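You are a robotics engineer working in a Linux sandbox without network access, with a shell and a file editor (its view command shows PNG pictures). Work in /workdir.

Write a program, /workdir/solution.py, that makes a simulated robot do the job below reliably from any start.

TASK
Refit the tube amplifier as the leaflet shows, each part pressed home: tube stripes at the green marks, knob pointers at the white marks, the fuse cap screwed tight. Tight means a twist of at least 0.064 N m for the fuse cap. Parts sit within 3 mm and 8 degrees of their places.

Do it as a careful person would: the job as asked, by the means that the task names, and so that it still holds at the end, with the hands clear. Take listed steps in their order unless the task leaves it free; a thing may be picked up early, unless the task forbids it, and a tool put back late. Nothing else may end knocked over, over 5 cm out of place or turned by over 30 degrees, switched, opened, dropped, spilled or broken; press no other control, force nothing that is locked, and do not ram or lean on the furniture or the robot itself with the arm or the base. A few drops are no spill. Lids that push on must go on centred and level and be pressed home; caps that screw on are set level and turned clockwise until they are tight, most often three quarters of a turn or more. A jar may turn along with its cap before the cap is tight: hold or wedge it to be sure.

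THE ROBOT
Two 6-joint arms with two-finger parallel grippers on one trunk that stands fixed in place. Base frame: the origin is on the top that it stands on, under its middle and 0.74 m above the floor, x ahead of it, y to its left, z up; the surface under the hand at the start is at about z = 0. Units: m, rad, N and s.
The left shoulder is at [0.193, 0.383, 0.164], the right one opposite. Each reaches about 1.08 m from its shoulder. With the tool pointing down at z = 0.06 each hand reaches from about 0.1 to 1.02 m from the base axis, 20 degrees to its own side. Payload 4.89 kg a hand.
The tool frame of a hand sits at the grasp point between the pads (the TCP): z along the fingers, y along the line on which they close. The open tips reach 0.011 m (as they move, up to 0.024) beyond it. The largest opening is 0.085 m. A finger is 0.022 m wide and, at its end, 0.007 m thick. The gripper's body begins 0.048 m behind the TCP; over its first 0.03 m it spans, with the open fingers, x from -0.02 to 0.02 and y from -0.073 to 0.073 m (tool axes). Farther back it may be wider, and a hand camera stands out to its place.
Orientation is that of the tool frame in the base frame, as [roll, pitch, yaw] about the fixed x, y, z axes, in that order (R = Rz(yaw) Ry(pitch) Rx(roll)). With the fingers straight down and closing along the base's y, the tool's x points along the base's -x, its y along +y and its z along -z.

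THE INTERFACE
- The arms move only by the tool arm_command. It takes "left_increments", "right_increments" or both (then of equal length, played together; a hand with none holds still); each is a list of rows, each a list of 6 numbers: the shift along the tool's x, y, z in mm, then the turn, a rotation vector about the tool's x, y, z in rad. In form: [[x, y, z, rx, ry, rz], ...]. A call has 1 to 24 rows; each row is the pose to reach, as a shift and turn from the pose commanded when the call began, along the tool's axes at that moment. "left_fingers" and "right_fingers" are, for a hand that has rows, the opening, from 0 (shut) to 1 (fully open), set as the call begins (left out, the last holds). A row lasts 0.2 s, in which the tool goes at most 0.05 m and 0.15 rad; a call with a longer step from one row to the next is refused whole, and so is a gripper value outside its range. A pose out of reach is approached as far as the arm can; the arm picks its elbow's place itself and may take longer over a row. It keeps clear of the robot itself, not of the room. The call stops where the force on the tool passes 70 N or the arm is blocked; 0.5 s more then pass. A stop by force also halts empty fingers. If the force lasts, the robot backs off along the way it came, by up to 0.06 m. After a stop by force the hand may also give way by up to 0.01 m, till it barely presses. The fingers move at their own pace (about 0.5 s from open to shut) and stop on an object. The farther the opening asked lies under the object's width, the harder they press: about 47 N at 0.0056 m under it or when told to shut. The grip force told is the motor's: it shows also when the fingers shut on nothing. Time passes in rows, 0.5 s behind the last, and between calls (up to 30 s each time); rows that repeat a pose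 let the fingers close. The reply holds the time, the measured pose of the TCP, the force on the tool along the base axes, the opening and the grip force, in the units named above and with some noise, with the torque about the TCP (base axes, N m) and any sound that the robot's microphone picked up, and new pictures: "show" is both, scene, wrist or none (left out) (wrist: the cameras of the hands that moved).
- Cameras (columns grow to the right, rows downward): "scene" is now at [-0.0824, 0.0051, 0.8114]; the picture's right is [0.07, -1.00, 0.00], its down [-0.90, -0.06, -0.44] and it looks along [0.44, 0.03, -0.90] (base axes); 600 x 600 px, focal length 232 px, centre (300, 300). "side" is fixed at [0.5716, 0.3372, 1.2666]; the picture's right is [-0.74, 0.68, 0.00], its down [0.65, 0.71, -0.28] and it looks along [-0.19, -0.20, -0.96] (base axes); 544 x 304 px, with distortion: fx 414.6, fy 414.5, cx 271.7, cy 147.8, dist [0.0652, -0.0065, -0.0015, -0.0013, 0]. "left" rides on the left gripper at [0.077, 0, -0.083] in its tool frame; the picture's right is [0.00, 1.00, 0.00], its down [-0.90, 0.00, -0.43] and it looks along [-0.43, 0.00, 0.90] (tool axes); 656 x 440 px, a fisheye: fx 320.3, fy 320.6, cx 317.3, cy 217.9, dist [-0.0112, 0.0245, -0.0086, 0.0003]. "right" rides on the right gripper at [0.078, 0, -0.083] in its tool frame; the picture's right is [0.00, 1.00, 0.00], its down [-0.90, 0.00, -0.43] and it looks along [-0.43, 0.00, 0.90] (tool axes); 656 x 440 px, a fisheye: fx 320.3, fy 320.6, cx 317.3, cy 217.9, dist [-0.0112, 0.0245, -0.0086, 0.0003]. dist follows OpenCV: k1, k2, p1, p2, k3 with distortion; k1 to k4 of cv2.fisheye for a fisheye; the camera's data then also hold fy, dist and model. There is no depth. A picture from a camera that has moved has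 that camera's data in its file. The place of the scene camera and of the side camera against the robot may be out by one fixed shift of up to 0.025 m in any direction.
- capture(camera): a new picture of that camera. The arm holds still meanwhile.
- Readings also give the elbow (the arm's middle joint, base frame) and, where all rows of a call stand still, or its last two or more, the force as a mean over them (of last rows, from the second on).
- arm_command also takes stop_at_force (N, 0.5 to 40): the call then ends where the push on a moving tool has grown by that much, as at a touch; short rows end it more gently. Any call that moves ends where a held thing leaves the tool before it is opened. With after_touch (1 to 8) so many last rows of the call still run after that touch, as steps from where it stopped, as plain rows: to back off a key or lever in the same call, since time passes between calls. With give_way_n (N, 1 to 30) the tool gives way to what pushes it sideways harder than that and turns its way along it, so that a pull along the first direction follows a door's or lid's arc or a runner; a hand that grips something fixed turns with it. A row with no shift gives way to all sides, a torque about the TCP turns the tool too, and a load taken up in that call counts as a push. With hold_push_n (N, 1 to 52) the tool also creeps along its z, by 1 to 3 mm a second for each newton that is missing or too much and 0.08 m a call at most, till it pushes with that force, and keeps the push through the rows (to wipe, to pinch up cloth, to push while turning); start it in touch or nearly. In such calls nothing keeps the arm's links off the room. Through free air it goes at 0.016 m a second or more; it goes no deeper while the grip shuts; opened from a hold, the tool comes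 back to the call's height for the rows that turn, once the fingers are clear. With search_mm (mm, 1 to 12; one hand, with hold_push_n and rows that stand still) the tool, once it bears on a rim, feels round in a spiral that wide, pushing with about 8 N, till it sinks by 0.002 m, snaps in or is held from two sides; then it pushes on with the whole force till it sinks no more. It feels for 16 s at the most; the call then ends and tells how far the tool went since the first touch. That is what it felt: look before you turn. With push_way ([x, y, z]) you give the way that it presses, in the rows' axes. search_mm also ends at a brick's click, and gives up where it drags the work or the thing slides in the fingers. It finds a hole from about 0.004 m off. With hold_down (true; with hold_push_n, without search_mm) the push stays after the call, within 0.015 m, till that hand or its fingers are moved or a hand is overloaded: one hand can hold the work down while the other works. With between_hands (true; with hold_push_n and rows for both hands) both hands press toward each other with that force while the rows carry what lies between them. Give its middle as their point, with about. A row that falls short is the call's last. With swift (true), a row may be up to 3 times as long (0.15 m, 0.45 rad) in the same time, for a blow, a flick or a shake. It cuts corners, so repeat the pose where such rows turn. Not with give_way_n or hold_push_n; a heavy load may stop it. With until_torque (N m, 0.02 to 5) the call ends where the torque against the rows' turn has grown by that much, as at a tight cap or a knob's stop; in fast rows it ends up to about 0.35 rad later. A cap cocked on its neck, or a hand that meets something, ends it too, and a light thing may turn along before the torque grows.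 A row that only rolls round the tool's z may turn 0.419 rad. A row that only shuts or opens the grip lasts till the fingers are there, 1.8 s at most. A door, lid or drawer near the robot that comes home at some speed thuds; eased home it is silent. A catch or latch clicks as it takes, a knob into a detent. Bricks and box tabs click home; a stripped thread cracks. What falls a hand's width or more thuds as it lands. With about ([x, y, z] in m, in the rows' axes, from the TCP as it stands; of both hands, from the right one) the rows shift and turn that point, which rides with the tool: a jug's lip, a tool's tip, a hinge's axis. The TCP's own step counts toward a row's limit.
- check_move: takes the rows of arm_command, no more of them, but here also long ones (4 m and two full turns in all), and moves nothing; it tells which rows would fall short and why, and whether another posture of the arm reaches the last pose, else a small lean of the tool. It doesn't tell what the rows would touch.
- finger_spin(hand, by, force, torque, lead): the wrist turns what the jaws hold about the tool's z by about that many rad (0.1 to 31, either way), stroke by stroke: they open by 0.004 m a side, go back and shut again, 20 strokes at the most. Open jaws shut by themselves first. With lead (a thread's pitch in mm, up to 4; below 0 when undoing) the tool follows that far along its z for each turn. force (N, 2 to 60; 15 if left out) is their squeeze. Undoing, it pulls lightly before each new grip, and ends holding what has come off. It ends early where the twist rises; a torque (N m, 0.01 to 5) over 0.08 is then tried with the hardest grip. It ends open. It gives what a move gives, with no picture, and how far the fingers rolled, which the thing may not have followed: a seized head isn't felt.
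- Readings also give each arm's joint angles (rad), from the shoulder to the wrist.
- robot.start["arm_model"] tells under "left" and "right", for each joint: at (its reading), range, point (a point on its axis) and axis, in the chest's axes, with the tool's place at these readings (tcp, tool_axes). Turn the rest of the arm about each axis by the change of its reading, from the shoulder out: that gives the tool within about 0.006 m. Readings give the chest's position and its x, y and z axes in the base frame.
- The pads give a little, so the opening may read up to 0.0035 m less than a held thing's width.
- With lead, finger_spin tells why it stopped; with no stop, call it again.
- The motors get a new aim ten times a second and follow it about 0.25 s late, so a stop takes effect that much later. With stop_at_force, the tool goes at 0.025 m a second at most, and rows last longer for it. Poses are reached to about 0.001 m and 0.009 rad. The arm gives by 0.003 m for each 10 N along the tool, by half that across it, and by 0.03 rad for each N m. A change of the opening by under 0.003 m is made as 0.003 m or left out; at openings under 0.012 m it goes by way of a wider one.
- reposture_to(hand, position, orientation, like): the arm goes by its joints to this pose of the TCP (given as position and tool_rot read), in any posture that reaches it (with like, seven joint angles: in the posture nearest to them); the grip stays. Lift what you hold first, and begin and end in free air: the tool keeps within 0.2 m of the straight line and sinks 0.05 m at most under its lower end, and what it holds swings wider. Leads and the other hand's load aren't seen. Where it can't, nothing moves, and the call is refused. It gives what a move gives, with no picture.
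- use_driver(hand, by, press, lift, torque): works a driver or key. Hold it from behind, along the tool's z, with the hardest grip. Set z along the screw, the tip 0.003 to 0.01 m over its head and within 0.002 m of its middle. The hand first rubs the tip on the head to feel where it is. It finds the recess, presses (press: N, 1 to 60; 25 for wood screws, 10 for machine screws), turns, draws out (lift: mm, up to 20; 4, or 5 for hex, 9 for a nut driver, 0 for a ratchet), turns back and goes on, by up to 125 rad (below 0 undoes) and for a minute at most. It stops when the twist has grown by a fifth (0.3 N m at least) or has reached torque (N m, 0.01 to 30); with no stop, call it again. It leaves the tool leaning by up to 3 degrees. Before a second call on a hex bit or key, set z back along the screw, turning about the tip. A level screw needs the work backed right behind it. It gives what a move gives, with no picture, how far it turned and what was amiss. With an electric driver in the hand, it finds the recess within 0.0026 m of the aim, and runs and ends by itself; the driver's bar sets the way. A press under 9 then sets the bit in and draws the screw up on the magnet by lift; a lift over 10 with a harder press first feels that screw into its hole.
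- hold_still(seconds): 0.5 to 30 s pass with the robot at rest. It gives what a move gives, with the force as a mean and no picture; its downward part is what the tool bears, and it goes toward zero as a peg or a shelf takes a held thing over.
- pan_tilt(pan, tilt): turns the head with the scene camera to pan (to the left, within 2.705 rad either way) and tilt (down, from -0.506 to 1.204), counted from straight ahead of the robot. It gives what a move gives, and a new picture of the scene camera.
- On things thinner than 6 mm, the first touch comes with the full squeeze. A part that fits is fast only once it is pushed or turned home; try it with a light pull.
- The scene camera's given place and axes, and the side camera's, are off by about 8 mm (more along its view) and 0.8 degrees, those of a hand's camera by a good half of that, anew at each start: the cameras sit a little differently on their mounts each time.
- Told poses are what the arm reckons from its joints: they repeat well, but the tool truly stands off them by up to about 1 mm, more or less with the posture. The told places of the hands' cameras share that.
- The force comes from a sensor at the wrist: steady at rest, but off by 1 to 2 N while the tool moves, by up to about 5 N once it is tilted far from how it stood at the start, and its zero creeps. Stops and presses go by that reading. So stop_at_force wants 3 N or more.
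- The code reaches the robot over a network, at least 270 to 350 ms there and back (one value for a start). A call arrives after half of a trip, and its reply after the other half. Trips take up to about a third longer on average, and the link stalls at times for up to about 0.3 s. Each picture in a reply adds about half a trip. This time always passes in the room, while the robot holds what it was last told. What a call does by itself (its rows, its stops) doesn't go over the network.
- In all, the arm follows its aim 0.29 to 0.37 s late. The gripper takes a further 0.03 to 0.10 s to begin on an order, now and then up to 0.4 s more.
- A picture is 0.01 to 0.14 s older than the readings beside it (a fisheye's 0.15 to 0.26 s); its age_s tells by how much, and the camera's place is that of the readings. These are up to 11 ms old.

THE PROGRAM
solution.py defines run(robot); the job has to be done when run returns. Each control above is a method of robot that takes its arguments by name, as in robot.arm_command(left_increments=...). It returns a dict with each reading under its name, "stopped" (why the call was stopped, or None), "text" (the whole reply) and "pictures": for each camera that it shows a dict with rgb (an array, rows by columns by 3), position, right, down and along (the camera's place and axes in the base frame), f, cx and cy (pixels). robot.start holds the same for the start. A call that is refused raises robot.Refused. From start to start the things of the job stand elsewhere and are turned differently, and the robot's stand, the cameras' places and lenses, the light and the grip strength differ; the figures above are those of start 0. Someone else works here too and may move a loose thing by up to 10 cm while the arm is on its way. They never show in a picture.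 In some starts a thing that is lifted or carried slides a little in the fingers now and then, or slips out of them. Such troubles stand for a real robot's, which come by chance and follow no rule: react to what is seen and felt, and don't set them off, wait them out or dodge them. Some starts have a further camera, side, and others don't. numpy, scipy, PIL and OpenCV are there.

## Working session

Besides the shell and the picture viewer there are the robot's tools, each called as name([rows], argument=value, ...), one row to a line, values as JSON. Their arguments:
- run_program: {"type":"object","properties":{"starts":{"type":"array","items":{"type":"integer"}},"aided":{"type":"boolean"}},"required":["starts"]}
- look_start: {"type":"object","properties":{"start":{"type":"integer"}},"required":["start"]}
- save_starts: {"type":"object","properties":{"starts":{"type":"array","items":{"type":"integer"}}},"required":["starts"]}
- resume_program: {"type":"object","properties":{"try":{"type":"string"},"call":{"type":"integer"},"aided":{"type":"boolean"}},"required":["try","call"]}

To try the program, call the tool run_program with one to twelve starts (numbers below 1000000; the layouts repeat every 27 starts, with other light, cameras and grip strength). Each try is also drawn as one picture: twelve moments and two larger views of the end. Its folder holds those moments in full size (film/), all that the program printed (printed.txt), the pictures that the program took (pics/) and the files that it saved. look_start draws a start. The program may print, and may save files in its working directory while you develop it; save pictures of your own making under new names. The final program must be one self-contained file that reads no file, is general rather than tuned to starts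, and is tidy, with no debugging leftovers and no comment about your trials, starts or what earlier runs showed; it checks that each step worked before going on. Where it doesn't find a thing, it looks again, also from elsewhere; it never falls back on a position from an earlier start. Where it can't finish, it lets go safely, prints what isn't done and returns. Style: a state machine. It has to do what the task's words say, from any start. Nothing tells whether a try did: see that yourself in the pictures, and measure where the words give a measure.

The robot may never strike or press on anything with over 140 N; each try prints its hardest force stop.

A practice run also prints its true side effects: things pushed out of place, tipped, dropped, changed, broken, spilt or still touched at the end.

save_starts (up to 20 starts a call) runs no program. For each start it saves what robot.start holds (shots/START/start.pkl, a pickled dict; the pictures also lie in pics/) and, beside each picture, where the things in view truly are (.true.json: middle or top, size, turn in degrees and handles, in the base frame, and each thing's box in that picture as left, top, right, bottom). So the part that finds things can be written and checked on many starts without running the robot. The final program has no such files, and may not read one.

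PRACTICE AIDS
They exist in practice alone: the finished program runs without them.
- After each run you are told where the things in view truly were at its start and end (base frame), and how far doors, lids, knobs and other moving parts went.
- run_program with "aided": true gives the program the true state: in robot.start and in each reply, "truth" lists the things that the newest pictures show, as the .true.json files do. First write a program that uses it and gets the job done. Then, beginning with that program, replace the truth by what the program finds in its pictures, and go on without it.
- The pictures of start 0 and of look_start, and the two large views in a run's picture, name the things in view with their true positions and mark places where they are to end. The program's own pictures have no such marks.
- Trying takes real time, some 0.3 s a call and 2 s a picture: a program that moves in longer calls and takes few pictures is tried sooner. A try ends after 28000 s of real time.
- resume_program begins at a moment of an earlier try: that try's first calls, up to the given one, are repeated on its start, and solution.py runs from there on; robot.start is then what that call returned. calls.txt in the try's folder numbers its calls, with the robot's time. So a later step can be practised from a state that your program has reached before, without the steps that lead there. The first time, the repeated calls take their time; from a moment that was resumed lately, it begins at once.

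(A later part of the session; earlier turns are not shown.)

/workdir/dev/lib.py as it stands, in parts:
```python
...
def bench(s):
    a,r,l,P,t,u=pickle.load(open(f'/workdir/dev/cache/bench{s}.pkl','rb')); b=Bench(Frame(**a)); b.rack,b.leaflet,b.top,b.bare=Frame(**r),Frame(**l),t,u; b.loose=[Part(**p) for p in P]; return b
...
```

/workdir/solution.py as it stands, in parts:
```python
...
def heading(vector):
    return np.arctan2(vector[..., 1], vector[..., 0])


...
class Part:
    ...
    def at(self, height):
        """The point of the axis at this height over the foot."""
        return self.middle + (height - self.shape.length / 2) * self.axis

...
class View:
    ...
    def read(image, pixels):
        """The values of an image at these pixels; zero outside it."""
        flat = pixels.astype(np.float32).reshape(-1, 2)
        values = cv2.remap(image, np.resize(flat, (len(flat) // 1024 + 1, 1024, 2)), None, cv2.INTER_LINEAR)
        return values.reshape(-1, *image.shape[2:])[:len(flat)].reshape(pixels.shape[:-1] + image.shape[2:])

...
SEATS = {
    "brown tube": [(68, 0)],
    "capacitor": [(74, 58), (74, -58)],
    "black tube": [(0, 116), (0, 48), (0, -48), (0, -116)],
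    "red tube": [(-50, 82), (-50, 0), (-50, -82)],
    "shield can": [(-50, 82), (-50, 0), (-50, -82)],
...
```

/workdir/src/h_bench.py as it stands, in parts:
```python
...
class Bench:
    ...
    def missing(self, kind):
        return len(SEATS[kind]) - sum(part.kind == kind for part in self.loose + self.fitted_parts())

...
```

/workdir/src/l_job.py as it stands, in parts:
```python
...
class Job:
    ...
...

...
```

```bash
        shares = stations(max(np.linalg.norm(shift) / step, np.linalg.norm(swing) / ROW_TURN))
        return self.play([Pose(goal.hand, start.position + share * shift, turn(swing, share) @ start.axes) for share in shares], **options)

    def approach(self, goal):
        """Move a tool in a straight line that is meant to be free, but stop at a touch."""
        if self.line(goal, 0.02, stop_at_force=8):
            raise Setback(f"the {goal.hand} hand touched something on its way")

    def follow(self, hand, waypoints, opening=None):
        """Move an arm along straight lines in joint space."""
        poses = []
        for start, end in zip(waypoints, waypoints[1:]):
            joints = sweep(start, end, 0.01)
            tcps, axes, _ = forward(hand, joints)
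            turns = Rotation.from_matrix(axes[1:] @ axes[:-1].transpose(0, 2, 1)).magnitude()
            rows = np.r_[0, np.cumsum(np.maximum(np.linalg.norm(np.diff(tcps, axis=0), axis=1) / ROW_SHIFT, turns / ROW_TURN))]
            if rows[-1] > 1e-3:
                poses += poses_at(hand, np.stack([np.interp(stations(rows[-1]) * rows[-1], rows, angles) for angles in joints.T], -1))
        if self.play(poses or [self.pose(hand)], opening):
            raise Setback(f"the {hand} arm was stopped on its way: {self.reading['stopped']}")

    def set_fingers(self, hand, opening):
        self.play([self.pose(hand)] * 2, opening)

    def grip(self, hand, part):
        """Shut the fingers on a part that lies between them, and check that they hold it."""
        opening = self.pose(hand).opening
        self.set_fingers(hand, 0.0)
        load = part.relative(self.pose(hand))
        load = replace(load, middle=load.middle * (1, 0, 1), axis=unit(load.axis * (1, 0, 1)))
        if not -3.5 * MM < self.pose(hand).opening - grip_width(load) < 4 * MM:
            self.set_fingers(hand, opening)
            raise Setback(f"the {hand} hand did not get hold of the {part.kind}")
        self.load[hand] = load

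    def let_go(self, hand, spare):
        self.load[hand] = None
        self.set_fingers(hand, self.pose(hand).opening + spare)
EOF
python - <<'EOF'
from ed import sub
sub('d','''    """One picture of a hand's fisheye camera, with the state of the robot that took it."""

    def __init__(self, camera, picture, tcp, width, robot_solids):
        self.camera, self.width, self.robot_solids = camera, width, robot_solids
''','''    """One picture of a hand's fisheye camera, with the poses of both hands and the rest of the robot at that time."""

    def __init__(self, camera, picture, pose, robot_solids, other_pose):
        self.camera, self.pose, self.robot_solids, self.other_pose = camera, pose, robot_solids, other_pose
''')
sub('d','''        self.tcp, self.tool = np.asarray(tcp, float), u @ vt @ CAMERA_AXES.T
''','''        self.tcp, self.tool = pose.position, u @ vt @ CAMERA_AXES.T
''')
sub('d','''        fingers = [self.tcp + block_points(*block, 12) @ self.tool.T for block in hand_blocks(self.width)[:11]]
        return cv2.erode(self.without(lens, fingers + [solid.skin() for solid in self.robot_solids]), np.ones((3, 3)))
''','''        blocks = [(self.pose, hand_blocks(self.pose.opening)[:11]), (self.other_pose, hand_blocks(self.other_pose.opening))]
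        grippers = [pose(block_points(*block, 12)) for pose, shown in blocks for block in shown]
        return cv2.erode(self.without(lens, grippers + [solid.skin() for solid in self.robot_solids]), np.ones((3, 3)))
''')
s=open('lib.py').read()
a=s.index('def mkview'); b=s.index('def scan')
s=s[:a]+'''def mkview(cam,hand,pic,rd):
    J={h:np.delete(rd[h+'_joint angles'],2) for h in HANDS}
    def P(h):
        if h+'_tool_rot' in rd: return Pose(h,np.array(rd[h+'_position'],float),Rotation.from_euler('xyz',rd[h+'_tool_rot']).as_matrix(),rd[h+'_grip_width'])
        p=poses_at(h,J[h])[0]; return replace(p,position=np.array(rd.get(h+'_position',p.position),float))
    v=View(cam,pic,P(hand),POST+link_solids('left',J['left'])+link_solids('right',J['right']),P(other(hand))); v.hand=hand; v.rd=rd; return v
'''+s[b:]
open('lib.py','w').write(s)
EOF
cat > ../src/l_job.py <<'EOF'


# ---------------------------------------------------------------- the job

# Where the right hand looks from in a survey, as TCP, heading in degrees and tilt; the left hand mirrors them.
# The first ones lie over the amplifier and serve to calibrate the camera.
SURVEY_VIEWS = [((0.36, -0.01, 0.26), 0, 0.2), ((0.5, -0.02, 0.36), 0, 0.0), ((0.45, -0.03, 0.33), 170, 0.1), ((0.36, 0.1, 0.29), 90, 0.15),
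                ((0.35, -0.15, 0.3), 90, 0.15), ((0.26, -0.14, 0.3), 0, 0.15), ((0.2, -0.17, 0.3), 160, 0.15), ((0.36, -0.42, 0.32), 90, 0.2),
                ((0.52, -0.32, 0.33), 0, 0.1), ((0.31, -0.34, 0.32), 0, 0.2), ((0.4, -0.5, 0.32), -60, 0.2)]
CALIBRATION_VIEWS = 6
HOVER_Z = {**{kind: z + 0.012 for kind, z in MOUTH_Z.items()}, "shield can": 0.14, "fuse cap": 0.1}
CLEAR_MARK, CLEAR_END = 0.3, 0.3
TIGHT_TWIST = 0.12
STEPS_PER_PART = 70


class State(Enum):
    SURVEY = auto()
    CHOOSE = auto()
    INSPECT = auto()
    NUDGE = auto()
    PICK = auto()
    ASSESS = auto()
    PASS_OVER = auto()
    SET_DOWN = auto()
    ALIGN = auto()
    ENTER = auto()
    PRESS = auto()
    SCREW = auto()
    RELEASE = auto()
    RECOVER = auto()
    FINISH = auto()


class Job:
    """The state machine.  Each state is a method that does one step and returns the next state."""

    def __init__(self, robot):
        self.arms, self.bench = Arms(robot), Bench(None)
        self.planner = Planner(self.bench)
        self.random = np.random.default_rng(0)
        self.part, self.views, self.angles = None, [], []
        self.surveys = self.steps = self.stalls = 0

    def run(self):
        state = State.SURVEY
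        while state is not State.FINISH and self.steps < STEPS_PER_PART:
            self.steps += 1
            state = self.step(state)
        self.finish()

    def step(self, state):
        try:
            return getattr(self, state.name.lower())()
        except Setback as setback:
            print(f"Setback: {setback}.")
            if isinstance(setback, OutOfReach) and setback.pose.joints is not None:
                self.planner.out_of_reach.append(setback.pose)
            return State.RECOVER

    @property
    def kind(self):
        """The kind of part that the leaflet asks for next, or None."""
        return next((kind for kind, seats in SEATS.items() if (kind, seats[-1]) not in self.bench.fitted), None)

    @property
    def holder(self):
        return next((hand for hand in HANDS if self.arms.load[hand]), None)

    # ------------------------------------------------------------ moving about

    def rise(self, hand):
        pose = self.arms.pose(hand)
        lifted = self.planner.lifted(pose, self.arms.load[hand])
        if lifted is not pose and self.arms.line(lifted, 0.02):
            raise Setback(f"the {hand} hand could not rise")

    def cross(self, hand, joints, opening=None):
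        """Take an arm to a posture through free air."""
        arms = self.arms
        points = carried_points(max(arms.pose(hand).opening, opening or 0), arms.load[hand])
        route = find_route(hand, arms.joints(hand), joints, points, Obstacles(self.planner.solids() + arms.solids(other(hand))))
        if route is None:
            raise OutOfReach(poses_at(hand, joints)[0])
        arms.follow(hand, route, None if arms.load[hand] else opening)

    def rest(self, hand, postures):
        """Take an arm to the first of these postures, unless it is in one of them."""
        if all(np.abs(self.arms.joints(hand) - posture).max() > 0.1 for posture in postures):
            self.rise(hand)
            self.cross(hand, postures[0])

    def travel(self, goal, *beyond):
        """Take a hand to a pose: up out of the clutter, across and down.  The other arm makes way for it and the poses beyond."""
        if goal.joints is None:
            raise OutOfReach(goal)
        above = self.planner.lifted(goal, self.arms.load[goal.hand])
        self.rise(goal.hand)
        self.rest(other(goal.hand), list(self.planner.clear_rests(above, goal, *beyond)) or REST_POSTURES[-1:])
        self.cross(goal.hand, above.joints, goal.opening)
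        if above is not goal:
            self.arms.approach(goal)

    # ------------------------------------------------------------ looking

    def look_around(self, hand):
        views = []
        for place, angle, tilt in SURVEY_VIEWS:
            jitter = self.random.uniform(-1, 1, 4) * (0.03, 0.03, 0.01, 0.5) * (self.surveys > 1)
            pose = Pose(hand, (place + jitter[:3]) * MIRROR[hand], facing((np.radians(angle) + jitter[3]) * MIRROR[hand][1], tilt))
            if self.planner.can_reach(self.planner.obstacles(), pose):
                self.travel(pose)
                views.append(self.arms.look(hand))
        return views

    def calibrate(self, views):
        """Calibrate both cameras on the empty amplifier, and find it."""
        frames = []
        for hand, camera in self.arms.cameras.items():
            camera.mount, frame, count, scatter = calibrate(views[hand][:CALIBRATION_VIEWS], find_amplifier(views[hand][0]))
            if count < 20 or scatter > 0.5:
                raise Setback(f"the {hand} camera did not make out the amplifier")
            for view in views[hand]:
                view.set_mount(camera.mount)
            camera.table_tint = table_tint(views[hand])
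            frames.append(frame)
        self.bench.amplifier = Frame(np.mean([frame.origin for frame in frames], 0), np.mean([frame.angle for frame in frames]))

    def find_amplifier_again(self, views):
        known = self.bench.amplifier
        frame, count = locate(views, known, 6 * MM, known.origin)
        if count < 6:
            frame = fit_plate(views, "deck", DECK_CORNERS, known, 0.06, 0.2)[0]
            frame, count = locate(views, frame, 8 * MM, frame.origin)
        if count < 6:
            raise Setback("the amplifier was not made out")
        self.bench.amplifier = frame

    def sight(self, hand):
        """Look at the chosen part and refine its pose.  Returns whether it is still there; if not, look for it nearby."""
        bench, part, view = self.bench, self.part, self.arms.look(hand)
        seen = bench.refit(part, [view], 3 * MM)
        if bench.merit(seen) < -0.08 and part.kind != "fuse":
            bench.loose.remove(part)
            bench.mistakes.append(part)
            bench.find_flat([view], TableMap([view], 0.015, bench.large_solids()), 2)
            return False
        self.views = (self.views if gap(seen.middle, part.middle) < 3 * MM else []) + [view]
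        if len(self.views) > 1:
            seen = bench.refit(seen, self.views, MM)
        if seen.is_upright and seen.kind in MARK_HEADING:
            mark, strength = find_mark(seen, view, bench.sight_of(part))
            seen.mark = mark if strength > CLEAR_MARK else part.mark
        self.part = bench.loose[bench.loose.index(part)] = seen
        return True

    def measure(self, hand, views):
        """Find out how a hand's load sits in its fingers.  Returns the load in the base frame."""
        pose, expected = self.arms.pose(hand), self.arms.carried(hand)
        part = fit_held(expected, pose.axes, views, 1.5 * MM)
        if part.kind in MARK_HEADING:
            mark, strength = max((find_mark(part, view) for view in views), key=lambda found: found[1])
            if strength > CLEAR_MARK:
                part.mark = mark
            elif hangs(self.arms.load[hand]) and stripe_in_view(self.arms.load[hand]):
                part.mark = None
        self.arms.load[hand] = part.relative(pose)
        return part

    # ------------------------------------------------------------ the states

    def survey(self):
        """Look over the whole table with both hands, and find the amplifier and the parts."""
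        self.surveys += 1
        self.steps += 10
        views = {hand: self.look_around(hand) for hand in HANDS[::-1]}
        if self.bench.amplifier is None:
            self.calibrate(views)
        else:
            self.find_amplifier_again(views["left"] + views["right"])
        self.bench.survey(views["left"] + views["right"])
        return State.CHOOSE

    def choose(self):
        """Choose the part of the next kind that is easiest to grip."""
        if self.kind is None:
            return State.FINISH
        parts = [part for part in self.bench.loose if part.kind == self.kind]
        if not parts:
            return State.SURVEY
        self.part = cheapest([(1.0, part) for part in parts], lambda part: np.clip(self.planner.grip(part, part)[1] - 1, 0, 100))[0]
        return State.INSPECT

    def inspect(self):
        """Look closely at the chosen part: where it is, where its mark points, and which end is its top."""
        self.views, evidence = [], 0.0
        has_ends = self.part.kind in ("capacitor", "shield can")
        along = heading(self.part.axis)
        for angle, tilt in [(along, -0.3), (along + np.pi, -0.3)] if has_ends else [(0.0 if self.part.is_upright else along + 1.2, -0.1)]:
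            pose = self.planner.viewpoint(self.part, angle, tilt, self.bench.sight_of(self.part))
            if pose is None or abs(evidence) > CLEAR_END:
                break
            self.travel(pose)
            if not self.sight(pose.hand):
                return State.CHOOSE
            if has_ends:
                evidence += top_evidence(self.part, self.views[-1], self.bench.sight_of(self.part))
        if evidence < 0:
            self.part.axis = -self.part.axis
        return State.PICK

    def nudge(self):
        """Push a part out of a gap where the fingers have no room, or else clear a neighbour away."""
        bench, part = self.bench, self.part
        push = None if part.is_upright else self.planner.nudge(part)
        if push is None:
            for neighbour in sorted(bench.loose, key=lambda thing: gap(thing.middle, part.middle)):
                if neighbour is not part and gap(neighbour.middle, part.middle) < 0.15 and self.planner.grip(neighbour, neighbour)[0]:
                    self.part = neighbour
                    return State.INSPECT
            bench.mistakes.append(part)
            print(f"There is no way to grip the {part.kind}.")
            return State.SURVEY
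        first, last, pushed = push
        self.travel(first, last)
        self.arms.line(last, 4 * MM, stop_at_force=6)
        reached = self.arms.pose(first.hand)
        self.arms.line(reached.shifted(6 * MM * unit(first.position - last.position)))
        self.part = bench.loose[bench.loose.index(part)] = replace(pushed, middle=pushed.middle + (reached.position - last.position) * (1, 1, 0))
        return State.INSPECT

    def pick(self):
        """Take a last look from just over the part, grip it and lift it."""
        planned = self.part
        grip = self.planner.grip(planned, planned)[0]
        if grip is None:
            return State.NUDGE
        self.travel(grip.backed(APPROACH), grip)
        if not self.sight(grip.hand):
            return State.CHOOSE
        adjusted = following(grip, planned, self.part)
        if np.linalg.norm(adjusted.position - grip.position) > 4 * MM:
            return State.PICK
        self.arms.approach(adjusted)
        self.arms.grip(grip.hand, self.part)
        self.bench.loose.remove(self.part)
        self.rise(grip.hand)
        return State.ASSESS

    def assess(self):
        """Decide by how the load sits whether it can go to its seat or has to be gripped anew."""
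        hand = self.holder
        self.measure(hand, [self.arms.look(hand)])
        load = self.arms.load[hand]
        if load.kind != self.kind:
            return State.SET_DOWN
        if not hangs(load):
            return State.PASS_OVER if can_take_over(load) else State.SET_DOWN
        if self.planner.seating(hand, load, self.planner.obstacles()):
            return State.ALIGN
        return State.PASS_OVER if load.kind in SIDE_GRIPS else State.SET_DOWN

    def pass_over(self):
        """Pass the load to the other hand: from a grip at its side to one at its top, or back."""
        arms, giver, taker = self.arms, self.holder, other(self.holder)
        meeting = self.planner.meeting(giver, arms.load[giver])
        if meeting is None:
            return State.SET_DOWN
        holding, grip = meeting
        if np.linalg.norm(arms.pose(giver).position - holding.position) > 0.01:
            self.travel(holding)
        self.rise(taker)
        self.cross(taker, grip.backed(STAND_OFF).joints, grip.opening)
        views = [arms.look(giver), arms.look(taker)]
        part = self.measure(giver, views)
        if hangs(arms.load[giver]):
            grip = side_grip(taker, part, grip.axes[:, 2])
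        elif part.kind not in TUBES and top_evidence(part, views[1]) < -CLEAR_END:
            arms.load[giver].axis = -arms.load[giver].axis
            return State.ASSESS
        else:
            blind_side = grip.rolled(MIRROR[giver][1] * np.pi / 2).axes[:, 0] if part.kind in TUBES else grip.axes[:, 0]
            grip = self.planner.taking(arms.pose(giver), part, blind_side if part.mark is None else part.mark)
            if grip is None:
                return State.SET_DOWN
        self.cross(taker, grip.backed(STAND_OFF).joints, grip.opening)
        arms.approach(grip)
        arms.grip(taker, part)
        arms.let_go(giver, SPARES[0])
        arms.line(arms.pose(giver).backed(STAND_OFF), 0.02)
        return State.ASSESS

    def set_down(self):
        """Put the load where it can be gripped in a better way."""
        arms, hand = self.arms, self.holder
        pose = self.planner.setting_down(hand, arms.load[hand])
        if pose is None:
            raise Setback(f"there is no place for the {arms.load[hand].kind}")
        self.travel(pose.shifted(0.025 * Z), pose)
        arms.line(pose.shifted(-2 * MM * Z), 2 * MM, stop_at_force=5)
        self.part = pose_part = arms.load[hand].moved(pose)
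        self.bench.loose.append(pose_part)
        arms.let_go(hand, SPARES[0])
        arms.line(arms.pose(hand).backed(APPROACH), 0.02)
        return State.CHOOSE

    def align(self):
        """Check where the amplifier stands, hold the load over its seat and measure both in the same picture."""
        arms, bench, hand = self.arms, self.bench, self.holder
        if not self.stalls:
            overview = self.planner.overview(hand, arms.load[hand])
            if overview:
                self.travel(overview)
                bench.amplifier, count = locate([arms.look(hand)], bench.amplifier, 6 * MM, bench.seat(self.kind, 0.0))
        self.angles = self.planner.seating(hand, arms.load[hand], self.planner.obstacles())
        if not self.angles:
            return State.ASSESS
        self.travel(self.placing(HOVER_Z[self.kind]), self.placing(RELEASE_Z[self.kind]))
        view = arms.look(hand)
        bench.amplifier, count = locate([view], bench.amplifier, 3 * MM, bench.seat(self.kind, 0.0))
        self.measure(hand, [view])
        self.angles = self.planner.seating(hand, arms.load[hand], self.planner.obstacles())
        return State.ENTER if self.angles else State.ASSESS

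    def placing(self, z):
        """The pose that holds the load over its seat, with its foot at this height."""
        return placing(self.holder, self.arms.load[self.holder], self.bench.seat(self.kind, z), self.angles[0])

    def depth(self):
        """How far the load's foot is below the mouth of its seat."""
        return self.bench.seat(self.kind, MOUTH_Z[self.kind])[2] - self.arms.carried(self.holder).at(0.0)[2]

    def push(self, force, poses=None, **options):
        """Push the load down with this force while the tool stands still or goes through these poses."""
        pose = self.arms.pose(self.holder)
        return self.arms.play(poses or [pose] * 3, hold_push_n=force, push_way=(-Z @ pose.axes).tolist(), **options)

    def enter(self):
        """Lower the load till it bears on something."""
        arms, kind = self.arms, self.kind
        arms.snaps = 0
        arms.line(self.placing(HOVER_Z[kind] - 5 * MM), 5 * MM)
        if kind == "shield can":
            arms.approach(self.placing(MOUTH_Z[kind] + 6 * MM))
        arms.line(self.placing(RELEASE_Z[kind] - (0 if kind == "fuse" else 2 * MM)), 2 * MM, stop_at_force=5)
        if kind == "fuse cap":
            return State.SCREW
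        if kind == "fuse" and self.depth() > 5 * MM:
            return State.RELEASE
        return State.PRESS

    def press(self):
        """Press the load home, feeling for the way in if it rests on the rim."""
        arms, kind = self.arms, self.kind
        if self.depth() < 4 * MM and kind != "fuse":
            self.push(14)
        if self.depth() < 4 * MM:
            self.push(8 if kind == "fuse" else 14, search_mm=3)
        if self.depth() < 4 * MM:
            self.stalls += 1
            arms.line(self.placing(HOVER_Z[kind]), 5 * MM)
            raise Setback(f"the {kind} did not go into its seat")
        if kind == "fuse":
            return State.RELEASE
        for force in (25, 38, 52):
            self.push(force)
            if arms.snaps:
                return State.RELEASE
        raise Setback(f"the {kind} did not snap home")

    def screw(self):
        """Turn the cap clockwise, stroke by stroke, till it is tight."""
        arms, hand = self.arms, self.holder
        for _ in range(40):
            z = MOUTH_Z[self.kind] - self.depth()
            stroke = [placing(hand, arms.load[hand], self.bench.seat(self.kind, z), angle) for angle in self.angles]
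            slack = arms.twist(hand)
            if self.push(4, stroke, until_torque=TIGHT_TWIST):
                for _ in range(12):
                    if arms.twist(hand) - slack > TIGHT_TWIST:
                        return State.RELEASE
                    arms.play([arms.pose(hand).rolled(0.015)] * 2)
            cap = standing(self.kind, self.bench.seat(self.kind, 0.0), arms.carried(hand).at(0.0)[2])
            arms.let_go(hand, RELEASE_SPARE)
            arms.line(top_grip(hand, cap, level(self.angles[0])))
            arms.grip(hand, cap)
        raise Setback("the fuse cap did not get tight")

    def release(self):
        """Let the fitted part go and lift the hand clear of it."""
        hand, kind = self.holder, self.kind
        self.arms.let_go(hand, RELEASE_SPARE)
        self.bench.fitted.append((kind, SEATS[kind][sum(fitted == kind for fitted, _ in self.bench.fitted)]))
        self.steps = self.stalls = 0
        self.rise(hand)
        self.arms.look(hand)
        return State.CHOOSE

    def recover(self):
        """Get the hands clear after a setback, and go on from what they hold."""
        arms = self.arms
        for hand in HANDS:
            pose = arms.pose(hand)
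            surroundings = Obstacles(self.planner.solids() + arms.solids(other(hand)))
            if not arms.load[hand] and surroundings.room(pose.points(20), 0.02) < 0.015 and pose.backed(APPROACH).joints is not None:
                arms.line(pose.backed(APPROACH), 0.02)
        if self.holder:
            self.rise(self.holder)
            return State.ASSESS
        return State.CHOOSE if self.bench.rack else State.SURVEY

    def finish(self):
        """Put down what is still held, take both arms away, and say what is not done."""
        for _ in range(3):
            if self.holder:
                self.step(State.SET_DOWN)
        for hand in HANDS:
            try:
                self.rest(hand, REST_POSTURES)
            except Setback as setback:
                print(f"Setback: {setback}.")
        left = [kind for kind, seats in SEATS.items() for seat in seats if (kind, seat) not in self.bench.fitted]
        print(f"Not fitted: {', '.join(left)}." if left else "The amplifier is refitted.")


def run(robot):
    Job(robot).run()
EOF
python - <<'EOF'
from ed import sub
sub('a','from functools import','from enum import Enum, auto\nfrom functools import')
EOF
export OMP_NUM_THREADS=1 OPENBLAS_NUM_THREADS=1; python t20.py 12 13 26; free -m; cat /sys/fs/cgroup/memory.max; ls ../runs/014_start16 ../runs/014_start16/pics | head -20; cat ../runs/014_start16/pics/*_right.json | head -c 900; sed -n 1,60p ../runs/011_start0/printed.txt | cut -c1-220 | tail -42
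```

```text
12 20s black tube [412. 246.  16.] NOGRIP nudge [40.  0.  0.] left [ 0.   -0.21 -0.98] t5 | shield can [  61. -278.   20.] c2.1 l hd167 tilt31 sp7 h35 t9
13 23s red tube [231. 457.  42.] c2.0 l hd-7 tilt20 sp16 h68 t1 | red tube [409. 295.  14.] NOGRIP nudge [ 58. -15.   0.] left [-0.08 -0.3  -0.95] t4 | fuse [219. 392.  20.] c3.0 r hd-80 tilt10 sp16 h44 t4 | knob [ 103. -291.   10.] c2.1 l hd-69 tilt10 sp16 h30 t3
26 36s red tube [219. 426.  42.] c2.0 l hd-41 tilt20 sp16 h68 t1 | red tube [372. 245.  14.] NOGRIP nudge [-79.  12.   0.] left [-0.05 -0.31 -0.95] t4 | fuse [199. 363.  20.] c3.1 r hd110 tilt10 sp16 h44 t5
               total        used        free      shared  buff/cache   available
Mem:            3984         333        3597          13         275        3651
Swap:              0           0           0
../runs/014_start16:
calls.txt
film
film.png
pics
printed.txt
shots.pkl
solution.py

../runs/014_start16/pics:
000_left.json
000_left.png
000_right.json
000_right.png
000_scene.json
000_scene.png
000_side.json
000_side.png
005_right.json
005_right.png
{"position": [0.4775, -0.0719, 0.4439], "right": [0.0012, 1.0, -0.0007], "down": [0.9035, -0.0008, 0.4285], "along": [0.4285, -0.0012, -0.9035], "f": 320.3, "cx": 317.3, "cy": 217.9, "fy": 320.6, "dist": [-0.0112, 0.0245, -0.0086, 0.0003], "model": "fisheye", "age_s": 0.182}{"position": [0.2993, -0.0096, 0.3575], "right": [0.0035, 1.0, 0.0024], "down": [0.9692, -0.004, 0.2464], "along": [0.2464, 0.0015, -0.9692], "f": 320.3, "cx": 317.3, "cy": 217.9, "fy": 320.6, "dist": [-0.0112, 0.0245, -0.0086, 0.0003], "model": "fisheye", "age_s": 0.191}{"position": [0.4221, -0.0201, 0.4428], "right": [0.0024, 1.0, -0.0024], "down": [0.9029, -0.0011, 0.4297], "along": [0.4297, -0.0033, -0.9029], "f": 320.3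, "cx": 317.3, "cy": 217.9, "fy": 320.6, "dist": [-0.0112, 0.0245, -0.0086, 0.0003], "model": "fisheye", "age_s": 0.176}{"position": [0.3577, 0.0364, 0.3852], "right": [-1.0, 0.0017, 0.0005], "down"fuse gripped [249.4 322.7  49. ] F [-0.1, -0.2, 0.4] T [0.01, 0.0, -0.01] w 0.0059 45.6 yaw 93.8 
lifted [250.5 321.6 227.9] F [0.0, -0.2, -0.5] T [0.04, 0.0, -0.01] w 0.0059 45.5 yaw 93.8 
try 0 4 [305.1 -90.6 121. ] F [0.0, -0.1, 0.6] T [0.03, -0.02, 0.02] w 0.0059 45.4 yaw 90.2 ["stopped in row 7 (right hand): touch's l"]
try 0 1.5 [304.9 -93.4 121.1] F [0.1, -0.4, 1.1] T [0.07, -0.01, 0.02] w 0.0059 45.8 yaw 89.7 ["stopped in row 8 (right hand): touch's l"]
try 0 0 [304.  -95.1 119.7] F [0.5, -1.0, 0.2] T [0.04, 0.07, 0.0] w 0.0059 45.9 yaw 90.2 ["stopped in row 8 (right hand): touch's l"]
released [304.  -95.  119.9] F [0.1, -0.1, 0.2] T [0.01, 0.03, 0.01] w 0.022 0.0 yaw 90.2 
fuse top [304.2 -94.8 111.7] F [0.5, -0.4, 0.8] T [0.07, 0.08, 0.02] w 0.0 36.9 yaw 90.2 ["stopped in row 10 (right hand): touch's "]
  step [304.3 -94.7 111.7] F [-0.1, -0.4, 3.0] T [0.04, -0.01, 0.02] w 0.0 37.1 yaw 90.2 
  step [304.6 -94.5 111.7] F [-0.2, -0.6, 7.3] T [0.03, 0.04, 0.01] w 0.0 37.0 yaw 90.2 
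  step [304.6 -94.3 111.6] F [-0.1, -1.2, 8.0] T [0.03, 0.04, 0.02] w 0.0 36.7 yaw 90.2 
  step [304.1 -93.8 111.9] F [-0.8, -1.2, 13.0] T [0.01, 0.02, 0.01] w 0.0 37.1 yaw 90.2 
  step [304.3 -93.9 111.6] F [-0.7, -0.7, 12.8] T [-0.03, 0.03, 0.02] w 0.0 36.6 yaw 90.2 
  step [304.6 -94.4 111.6] F [-0.9, -2.2, 16.2] T [-0.05, 0.07, 0.0] w 0.0 37.2 yaw 90.2 
cap gripped [ 349.6 -298.    35.5] F [0.2, 0.0, 0.5] T [-0.01, 0.05, 0.02] w 0.0203 46.6 yaw 89.7 
cap touch [304.7 -94.6 110.7] F [0.2, -0.5, 1.0] T [0.0, 0.03, 0.03] w 0.0203 46.5 yaw 89.7 ["stopped in row 13 (right hand): touch's "]
pushed [304.7 -94.7 110.5] F [-1.1, -1.5, 5.6] T [-0.09, 0.06, 0.03] w 0.0203 47.0 yaw 89.7 
turned [304.3 -95.7 106.4] F [-3.3, -5.0, 1.8] T [0.07, -0.05, 0.02] w 0.0209 46.1 yaw 45.2 
turned [304.4 -95.8 106.2] F [-3.9, -4.9, 4.6] T [-0.1, -0.05, 0.02] w 0.0209 46.8 yaw 0.3 
  regrip [304.1 -94.8 105.2] F [-2.6, -0.3, 0.9] T [0.06, 0.0, 0.01] w 0.0203 46.3 yaw 90.3 
turned [304.8 -95.  104.9] F [-1.1, -1.4, 2.8] T [0.02, 0.0, 0.01] w 0.0203 46.6 yaw 45.8 
turned [305.4 -95.7 104.8] F [-1.3, -5.3, 4.0] T [0.11, -0.16, 0.02] w 0.0203 46.7 yaw 1.1 
  regrip [304.2 -94.9 103.5] F [-3.1, -0.6, 0.7] T [0.12, -0.04, 0.0] w 0.0203 46.7 yaw 89.9 
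turned [304.8 -95.1 103.5] F [-1.1, -2.0, 6.2] T [0.05, 0.06, 0.02] w 0.0203 46.7 yaw 45.2 
turned [305.2 -95.6 103.3] F [-0.9, -5.4, 3.7] T [0.06, 0.03, 0.04] w 0.0203 46.5 yaw 0.5 
  regrip [304.1 -94.7 102. ] F [-0.9, 0.2, 0.4] T [0.06, 0.05, 0.04] w 0.0203 46.6 yaw 89.9 
turned [304.9 -95.1 101.9] F [-1.2, -1.3, 5.7] T [-0.04, 0.06, 0.01] w 0.0203 47.3 yaw 45.4 
turned [305.2 -95.7 101.4] F [-0.9, -5.3, 3.7] T [0.08, 0.05, 0.01] w 0.0203 47.5 yaw 0.8 
  regrip [304.  -94.7 100.3] F [-0.9, 0.2, 0.4] T [0.13, 0.03, 0.01] w 0.0203 46.7 yaw 89.9 
turned [304.9 -94.9 100.1] F [-1.0, -0.8, 3.1] T [0.11, 0.01, 0.02] w 0.0203 46.7 yaw 45.2 
turned [305.3 -95.9  99.8] F [2.5, -4.8, 3.1] T [0.08, 0.02, 0.03] w 0.0203 46.9 yaw 0.3 
  regrip [304.1 -94.6  98.9] F [-2.7, -0.1, 0.4] T [0.05, 0.07, 0.0] w 0.0203 47.2 yaw 90.2 
turned [304.8 -95.1  98.6] F [0.1, -1.1, 3.1] T [0.03, 0.02, 0.02] w 0.0203 46.6 yaw 45.4 
turned [305.2 -95.5  98.3] F [-0.9, -5.6, 3.2] T [0.12, -0.02, 0.02] w 0.0203 47.4 yaw 0.7 
  regrip [304.  -94.7  97.1] F [-3.1, -0.4, 1.2] T [0.09, 0.07, 0.0] w 0.0203 46.7 yaw 89.9 
turned [304.7 -95.   96.7] F [-0.3, -1.5, 3.4] T [0.07, 0.02, 0.03] w 0.0203 46.6 yaw 45.6 
turned [305.  -95.7  96.7] F [-0.3, -5.3, 3.7] T [0.11, 0.01, 0.02] w 0.0203 47.3 yaw 0.7 
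  regrip [304.  -94.6  95. ] F [-3.1, -0.4, 1.0] T [0.14, -0.01, 0.02] w 0.0203 46.7 yaw 90.0 
turned [304.7 -95.1  94.7] F [-0.4, -1.4, 3.2] T [0.08, -0.01, 0.02] w 0.0203 47.2 yaw 45.3 
turned [305.1 -95.7  94.5] F [-0.4, -5.0, 3.8] T [0.12, 0.07, 0.03] w 0.0203 46.5 yaw 0.8 
  regrip [303.8 -94.6  93.2] F [-3.3, 0.0, 1.0] T [0.1, -0.04, 0.03] w 0.0203 46.9 yaw 90.1 
turned [304.7 -94.6  92.9] F [0.6, 0.7, 0.7] T [0.04, 0.03, -0.11] w 0.0203 47.0 yaw 58.3 ['stopped in row 5 (right hand): the torque grew by the amount asked; the commanded pose is now the measured one']
still [304.7 -94.6  92.9] F [0.6, 0.5, 0.4] T [0.07, 0.02, -0.04] w 0.0203 46.6 yaw 58.7 cat: /sys/fs/cgroup/memory.max: No such file or directory
```

```bash
cd /workdir; cat > dev/hook.py <<'EOF'


# ================================================================ development wrapper (not part of the final program)
import pickle, time, traceback, resource
RESUME = None
STOP_AFTER = None
class Spy:
    def __init__(s, robot):
        s.r, s.start, s.Refused, s.n, s.calls, s.last = robot, robot.start, robot.Refused, 0, {}, robot.start
    def __getattr__(s, name):
        def call(**kw):
            s.n += 1
            try: reply = getattr(s.r, name)(**kw)
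            except s.r.Refused as e:
                LOG(f'   #{s.n} REFUSED {e}'); raise
            s.last = reply
            s.calls[s.n] = (name, kw, {k: v for k, v in reply.items() if k != 'pictures'}, {h: {k: v for k, v in p.items() if k != 'rgb'} for h, p in reply['pictures'].items()})
            ex = [x for x in reply['text'].split('\n') if x and not x.startswith(('clock', 'left_', 'right_', 'chest', 'head', 'left joints', 'right joints', 'truth', 'picture'))]
            opts = {k: v for k, v in kw.items() if not k.endswith(('increments', 'push_way', 'camera'))}
            if name == 'arm_command' and (ex or set(opts) - {'left_fingers', 'right_fingers', 'stop_at_force'}):
                h = 'left' if 'left_increments' in kw else 'right'
                ex = [('touch' if 'as much as was asked' in x else x[:230]) for x in ex]
                LOG(f"   #{s.n} {h[0]} {opts} {mm(reply[h + '_position'])} F{reply[h + '_ft_force']} Tz{reply[h + '_wrist_torque'][2]} w{reply[h + '_grip_width'] * 1000:.1f} {ex}")
            return reply
        return call
def mm(v): return '(' + ' '.join(f'{x * 1000:.1f}' for x in v) + ')'
def dg(v): return 'None' if v is None else f'{np.degrees(heading(v)):.1f}'
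def LOG(x):
    with open('log.txt', 'a') as f: f.write(x + '\n')
def plain(x):
    if isinstance(x, (Part, Frame, Camera)): return (type(x).__name__, {k: plain(v) for k, v in x.__dict__.items()})
    if isinstance(x, Pose): return ('Pose', {k: getattr(x, k) for k in ('hand', 'position', 'axes', 'opening')})
    if isinstance(x, list): return [plain(v) for v in x]
    if isinstance(x, dict): return {k: plain(v) for k, v in x.items()}
    return x
def fancy(x):
    if isinstance(x, tuple) and len(x) == 2 and isinstance(x[0], str) and x[0] in ('Part', 'Frame', 'Camera', 'Pose'): return globals()[x[0]](**{k: fancy(v) for k, v in x[1].items()})
    if isinstance(x, list): return [fancy(v) for v in x]
    if isinstance(x, dict): return {k: fancy(v) for k, v in x.items()}
    return x
TNAME = {'brown tube': 'brown based', 'black tube': 'black based', 'red tube': 'red based', 'capacitor': 'capacitor', 'shield can': 'shield can', 'knob': 'knob', 'fuse': 'cartridge', 'fuse cap': 'cap '}
def versus(spy, part):
    T = [t for t in spy.last.get('truth', []) if TNAME[part.kind] in t['name'] + ' ' and np.linalg.norm(t['centre'] - part.middle) < 0.04]
    if not T: return ''
    t = min(T, key=lambda t: np.linalg.norm(t['centre'] - part.middle))
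    return f" | err{mm(part.middle - t['centre'])} yaw{t['yaw']} tilt{t['tilt']}"
def snapshot(job):
    b = job.bench
    return plain(dict(bench={k: v for k, v in b.__dict__.items()}, load=job.arms.load, cameras=job.arms.cameras, out=job.planner.out_of_reach,
                      index=next((k for k, p in enumerate(b.loose) if p is job.part), None),
                      job={k: v for k, v in job.__dict__.items() if k not in ('arms', 'bench', 'planner', 'views')}))
def restore(job, snap):
    snap = fancy(snap); job.bench.__dict__.update(snap['bench']); job.arms.load, job.arms.cameras, job.planner.out_of_reach = snap['load'], snap['cameras'], snap['out']
    job.__dict__.update(snap['job'])
    if snap['index'] is not None: job.part = job.bench.loose[snap['index']]
def run(robot):
    spy = Spy(robot); job = Job(spy); snaps, events = [], []; first = [None]
    if RESUME:
        n, name, snap = [x for x in pickle.load(open(f'/workdir/runs/{RESUME[0]}/dev.pkl', 'rb'))['snaps'] if x[0] == RESUME[1]][0]
        restore(job, snap); spy.n = n; first[0] = State[name]
    def save(): pickle.dump(dict(calls=spy.calls, snaps=snaps, events=events), open('dev.pkl', 'wb'))
    step, look, sight, measure, loc, ends = job.step, job.arms.look, job.sight, job.measure, locate, top_evidence
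    def step_(state):
        if first[0]: state, first[0] = first[0], None
        if STOP_AFTER and len(job.bench.fitted) >= STOP_AFTER: return State.FINISH
        snaps.append((spy.n, state.name, snapshot(job)))
        LOG(f"#{spy.n} t{spy.last['clock']:.0f} cpu{time.process_time():.0f} {state.name} {job.kind} {len(job.bench.fitted)}" + (f' {mm(job.part.middle)}' if state.name == 'INSPECT' else ''))
        out = step(state)
        if state.name == 'SURVEY': LOG(f"   missing {[(k, job.bench.missing(k)) for k in SEATS if job.bench.missing(k)]} mem{resource.getrusage(0).ru_maxrss // 1024}")
        if state.name in ('ENTER', 'PRESS') and job.holder: LOG(f'   depth {job.depth() * 1000:.1f}')
        if state.name in ('SURVEY', 'RELEASE', 'RECOVER'): save()
        return out
    def look_(hand):
        view = look(hand); view.n = spy.n; return view
    def sight_(hand):
        before = job.part; ok = sight(hand); p = job.part
        events.append(('sight', [spy.n], plain(before), plain(p), ok))
        LOG(f'   #{spy.n} sight {hand[0]} {ok} d{mm(p.middle - before.middle)} s{p.score:.2f} ax{dg(p.axis)} mark{dg(p.mark)}' + versus(spy, p)); return ok
    def measure_(hand, views, *a, **k):
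        before = job.arms.load[hand]; p = measure(hand, views, *a, **k); l = job.arms.load[hand]
        events.append(('measure', [v.n for v in views], hand, plain(before), plain(l)))
        LOG(f'   #{spy.n} measure {hand[0]} foot{mm(l.at(0))} d{mm(l.at(0) - before.at(0))} ax{mm(l.axis)} s{p.score:.2f} mark{dg(l.mark)} world{dg(p.mark)}' + versus(spy, p)); return p
    def loc_(views, amp, *a):
        f, c = loc(views, amp, *a); LOG(f'   locate n{c} d{mm(f.origin - amp.origin)} a{np.degrees(f.angle):.2f}'); return f, c
    def ends_(*a):
        e = ends(*a); LOG(f'   ends {e:.2f}'); return e
    job.step, job.arms.look, job.sight, job.measure = step_, look_, sight_, measure_
    globals().update(locate=loc_, top_evidence=ends_, print=lambda *a: LOG('!! ' + ' '.join(map(str, a))))
    try: job.run()
    except Exception: LOG('!! ' + traceback.format_exc()); raise
    finally: save()
EOF
cat > dev/build.sh <<'EOF'
#!/bin/bash
# build.sh [final | extra python lines for the wrapper]
cd /workdir
if [ "$1" = final ]; then cat src/*.py > solution.py; else (cat src/*.py dev/hook.py; echo "$1") > solution.py; fi
python -c "import ast;ast.parse(open('solution.py').read())"; python -m pyflakes solution.py 2>/dev/null | head; wc -l solution.py
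EOF
chmod +x dev/build.sh; dev/build.sh
nohup sh -c 'while true; do (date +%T; ps -eo rss,pcpu,args --sort=-rss | head -14 | cut -c1-100) >> /workdir/v/mon.txt; sleep 30; done' >/dev/null 2>&1 &
echo started
```

```text
2146 solution.py
started
```

```bash
cd /workdir; wc -l src/*.py
```

```text
   145 src/a_geometry.py
   143 src/b_solids.py
    94 src/c_parts.py
   146 src/d_camera.py
   116 src/e_amp.py
   229 src/f_fit.py
   118 src/g_find.py
   145 src/h_bench.py
    91 src/i_room.py
   275 src/j_plan.py
   125 src/k_arms.py
   427 src/l_job.py
  2054 total
```

run_program(starts=[0], aided=true)

```text
start 0: the program crashed; ended at 0 s after 0 calls; force stops 0; side effects: none; picture: runs/015_start0/film.png
truly, at the start (base frame, m): cartridge fuse middle [0.25, 0.322, 0.02], turned -98.0 degrees; brown based tube middle [0.563, 0.341, 0.02], turned 46.0 degrees; blue capacitor middle [0.514, -0.219, 0.015], turned 169.0 degrees; blue capacitor middle [0.535, 0.003, 0.015], turned 180.0 degrees; black based tube middle [0.399, 0.435, 0.055], turned -128.0 degrees; black based tube middle [0.381, 0.305, 0.055], turned -86.0 degrees; black based tube middle [0.325, 0.379, 0.055], turned -63.0 degrees; black based tube middle [0.268, 0.453, 0.055], turned -113.0 degrees; red based tube middle [0.333, 0.444, 0.042], turned -73.0 degrees; shield can middle [0.528, -0.299, 0.019], turned -165.0 degrees; red based tube middle [0.316, 0.313, 0.042], turned -133.0 degrees; shield can middle [0.422, -0.219, 0.019], turned -78.0 degrees; red based tube middle [0.259, 0.388, 0.042], turned -90.0 degrees; shield can middle [0.528, -0.452, 0.019], turned 146.0 degrees; pointer knob middle [0.215, -0.161, 0.01], turned 94.0 degrees; pointer knob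 middle [0.086, -0.162, 0.01], turned -51.0 degrees
truly, at the end (base frame, m): cartridge fuse middle [0.25, 0.322, 0.02], turned -98.0 degrees; brown based tube middle [0.563, 0.341, 0.02], turned 46.0 degrees; blue capacitor middle [0.514, -0.219, 0.015], turned 169.0 degrees; blue capacitor middle [0.535, 0.003, 0.015], turned 180.0 degrees; black based tube middle [0.399, 0.435, 0.055], turned -128.0 degrees; black based tube middle [0.381, 0.305, 0.055], turned -86.0 degrees; black based tube middle [0.325, 0.379, 0.055], turned -63.0 degrees; black based tube middle [0.268, 0.453, 0.055], turned -113.0 degrees; red based tube middle [0.333, 0.444, 0.042], turned -73.0 degrees; shield can middle [0.528, -0.299, 0.019], turned -165.0 degrees; red based tube middle [0.316, 0.313, 0.042], turned -133.0 degrees; shield can middle [0.422, -0.219, 0.019], turned -78.0 degrees; red based tube middle [0.259, 0.388, 0.042], turned -90.0 degrees; shield can middle [0.528, -0.452, 0.019], turned 146.0 degrees; pointer knob middle [0.215, -0.161, 0.01], turned 94.0 degrees; pointer knob middle [0.086, -0.162, 0.01], turned -51.0 degrees
Traceback (most recent call last):
  File "solution.py", line 2143, in run
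    try: job.run()
         ~~~~~~~^^
  File "solution.py", line 1676, in run
    state = self.step(state)
  File "solution.py", line 2125, in step_
    if state.name in ('SURVEY', 'RELEASE', 'RECOVER'): save()
                                                       ~~~~^^
  File "solution.py", line 2115, in save
    def save(): pickle.dump(dict(calls=spy.calls, snaps=snaps, events=events), open('dev.pkl', 'wb'))
                ~~~~~~~~~~~^^^^^^^^^^^^^^^^^^^^^^^^^^^^^^^^^^^^^^^^^^^^^^^^^^^^^^^^^^^^^^^^^^^^^^^^^^
AttributeError: Can't get local object 'run.<locals>.step_'

During handling of the above exception, another exception occurred:

Traceback (most recent call last):
  File "solution.py", line 2145, in run
    finally: save()
             ~~~~^^
  File "solution.py", line 2115, in save
    def save(): pickle.dump(dict(calls=spy.calls, snaps=snaps, events=events), open('dev.pkl', 'wb'))
                ~~~~~~~~~~~^^^^^^^^^^^^^^^^^^^^^^^^^^^^^^^^^^^^^^^^^^^^^^^^^^^^^^^^^^^^^^^^^^^^^^^^^^
AttributeError: Can't get local object 'run.<locals>.step_'
```

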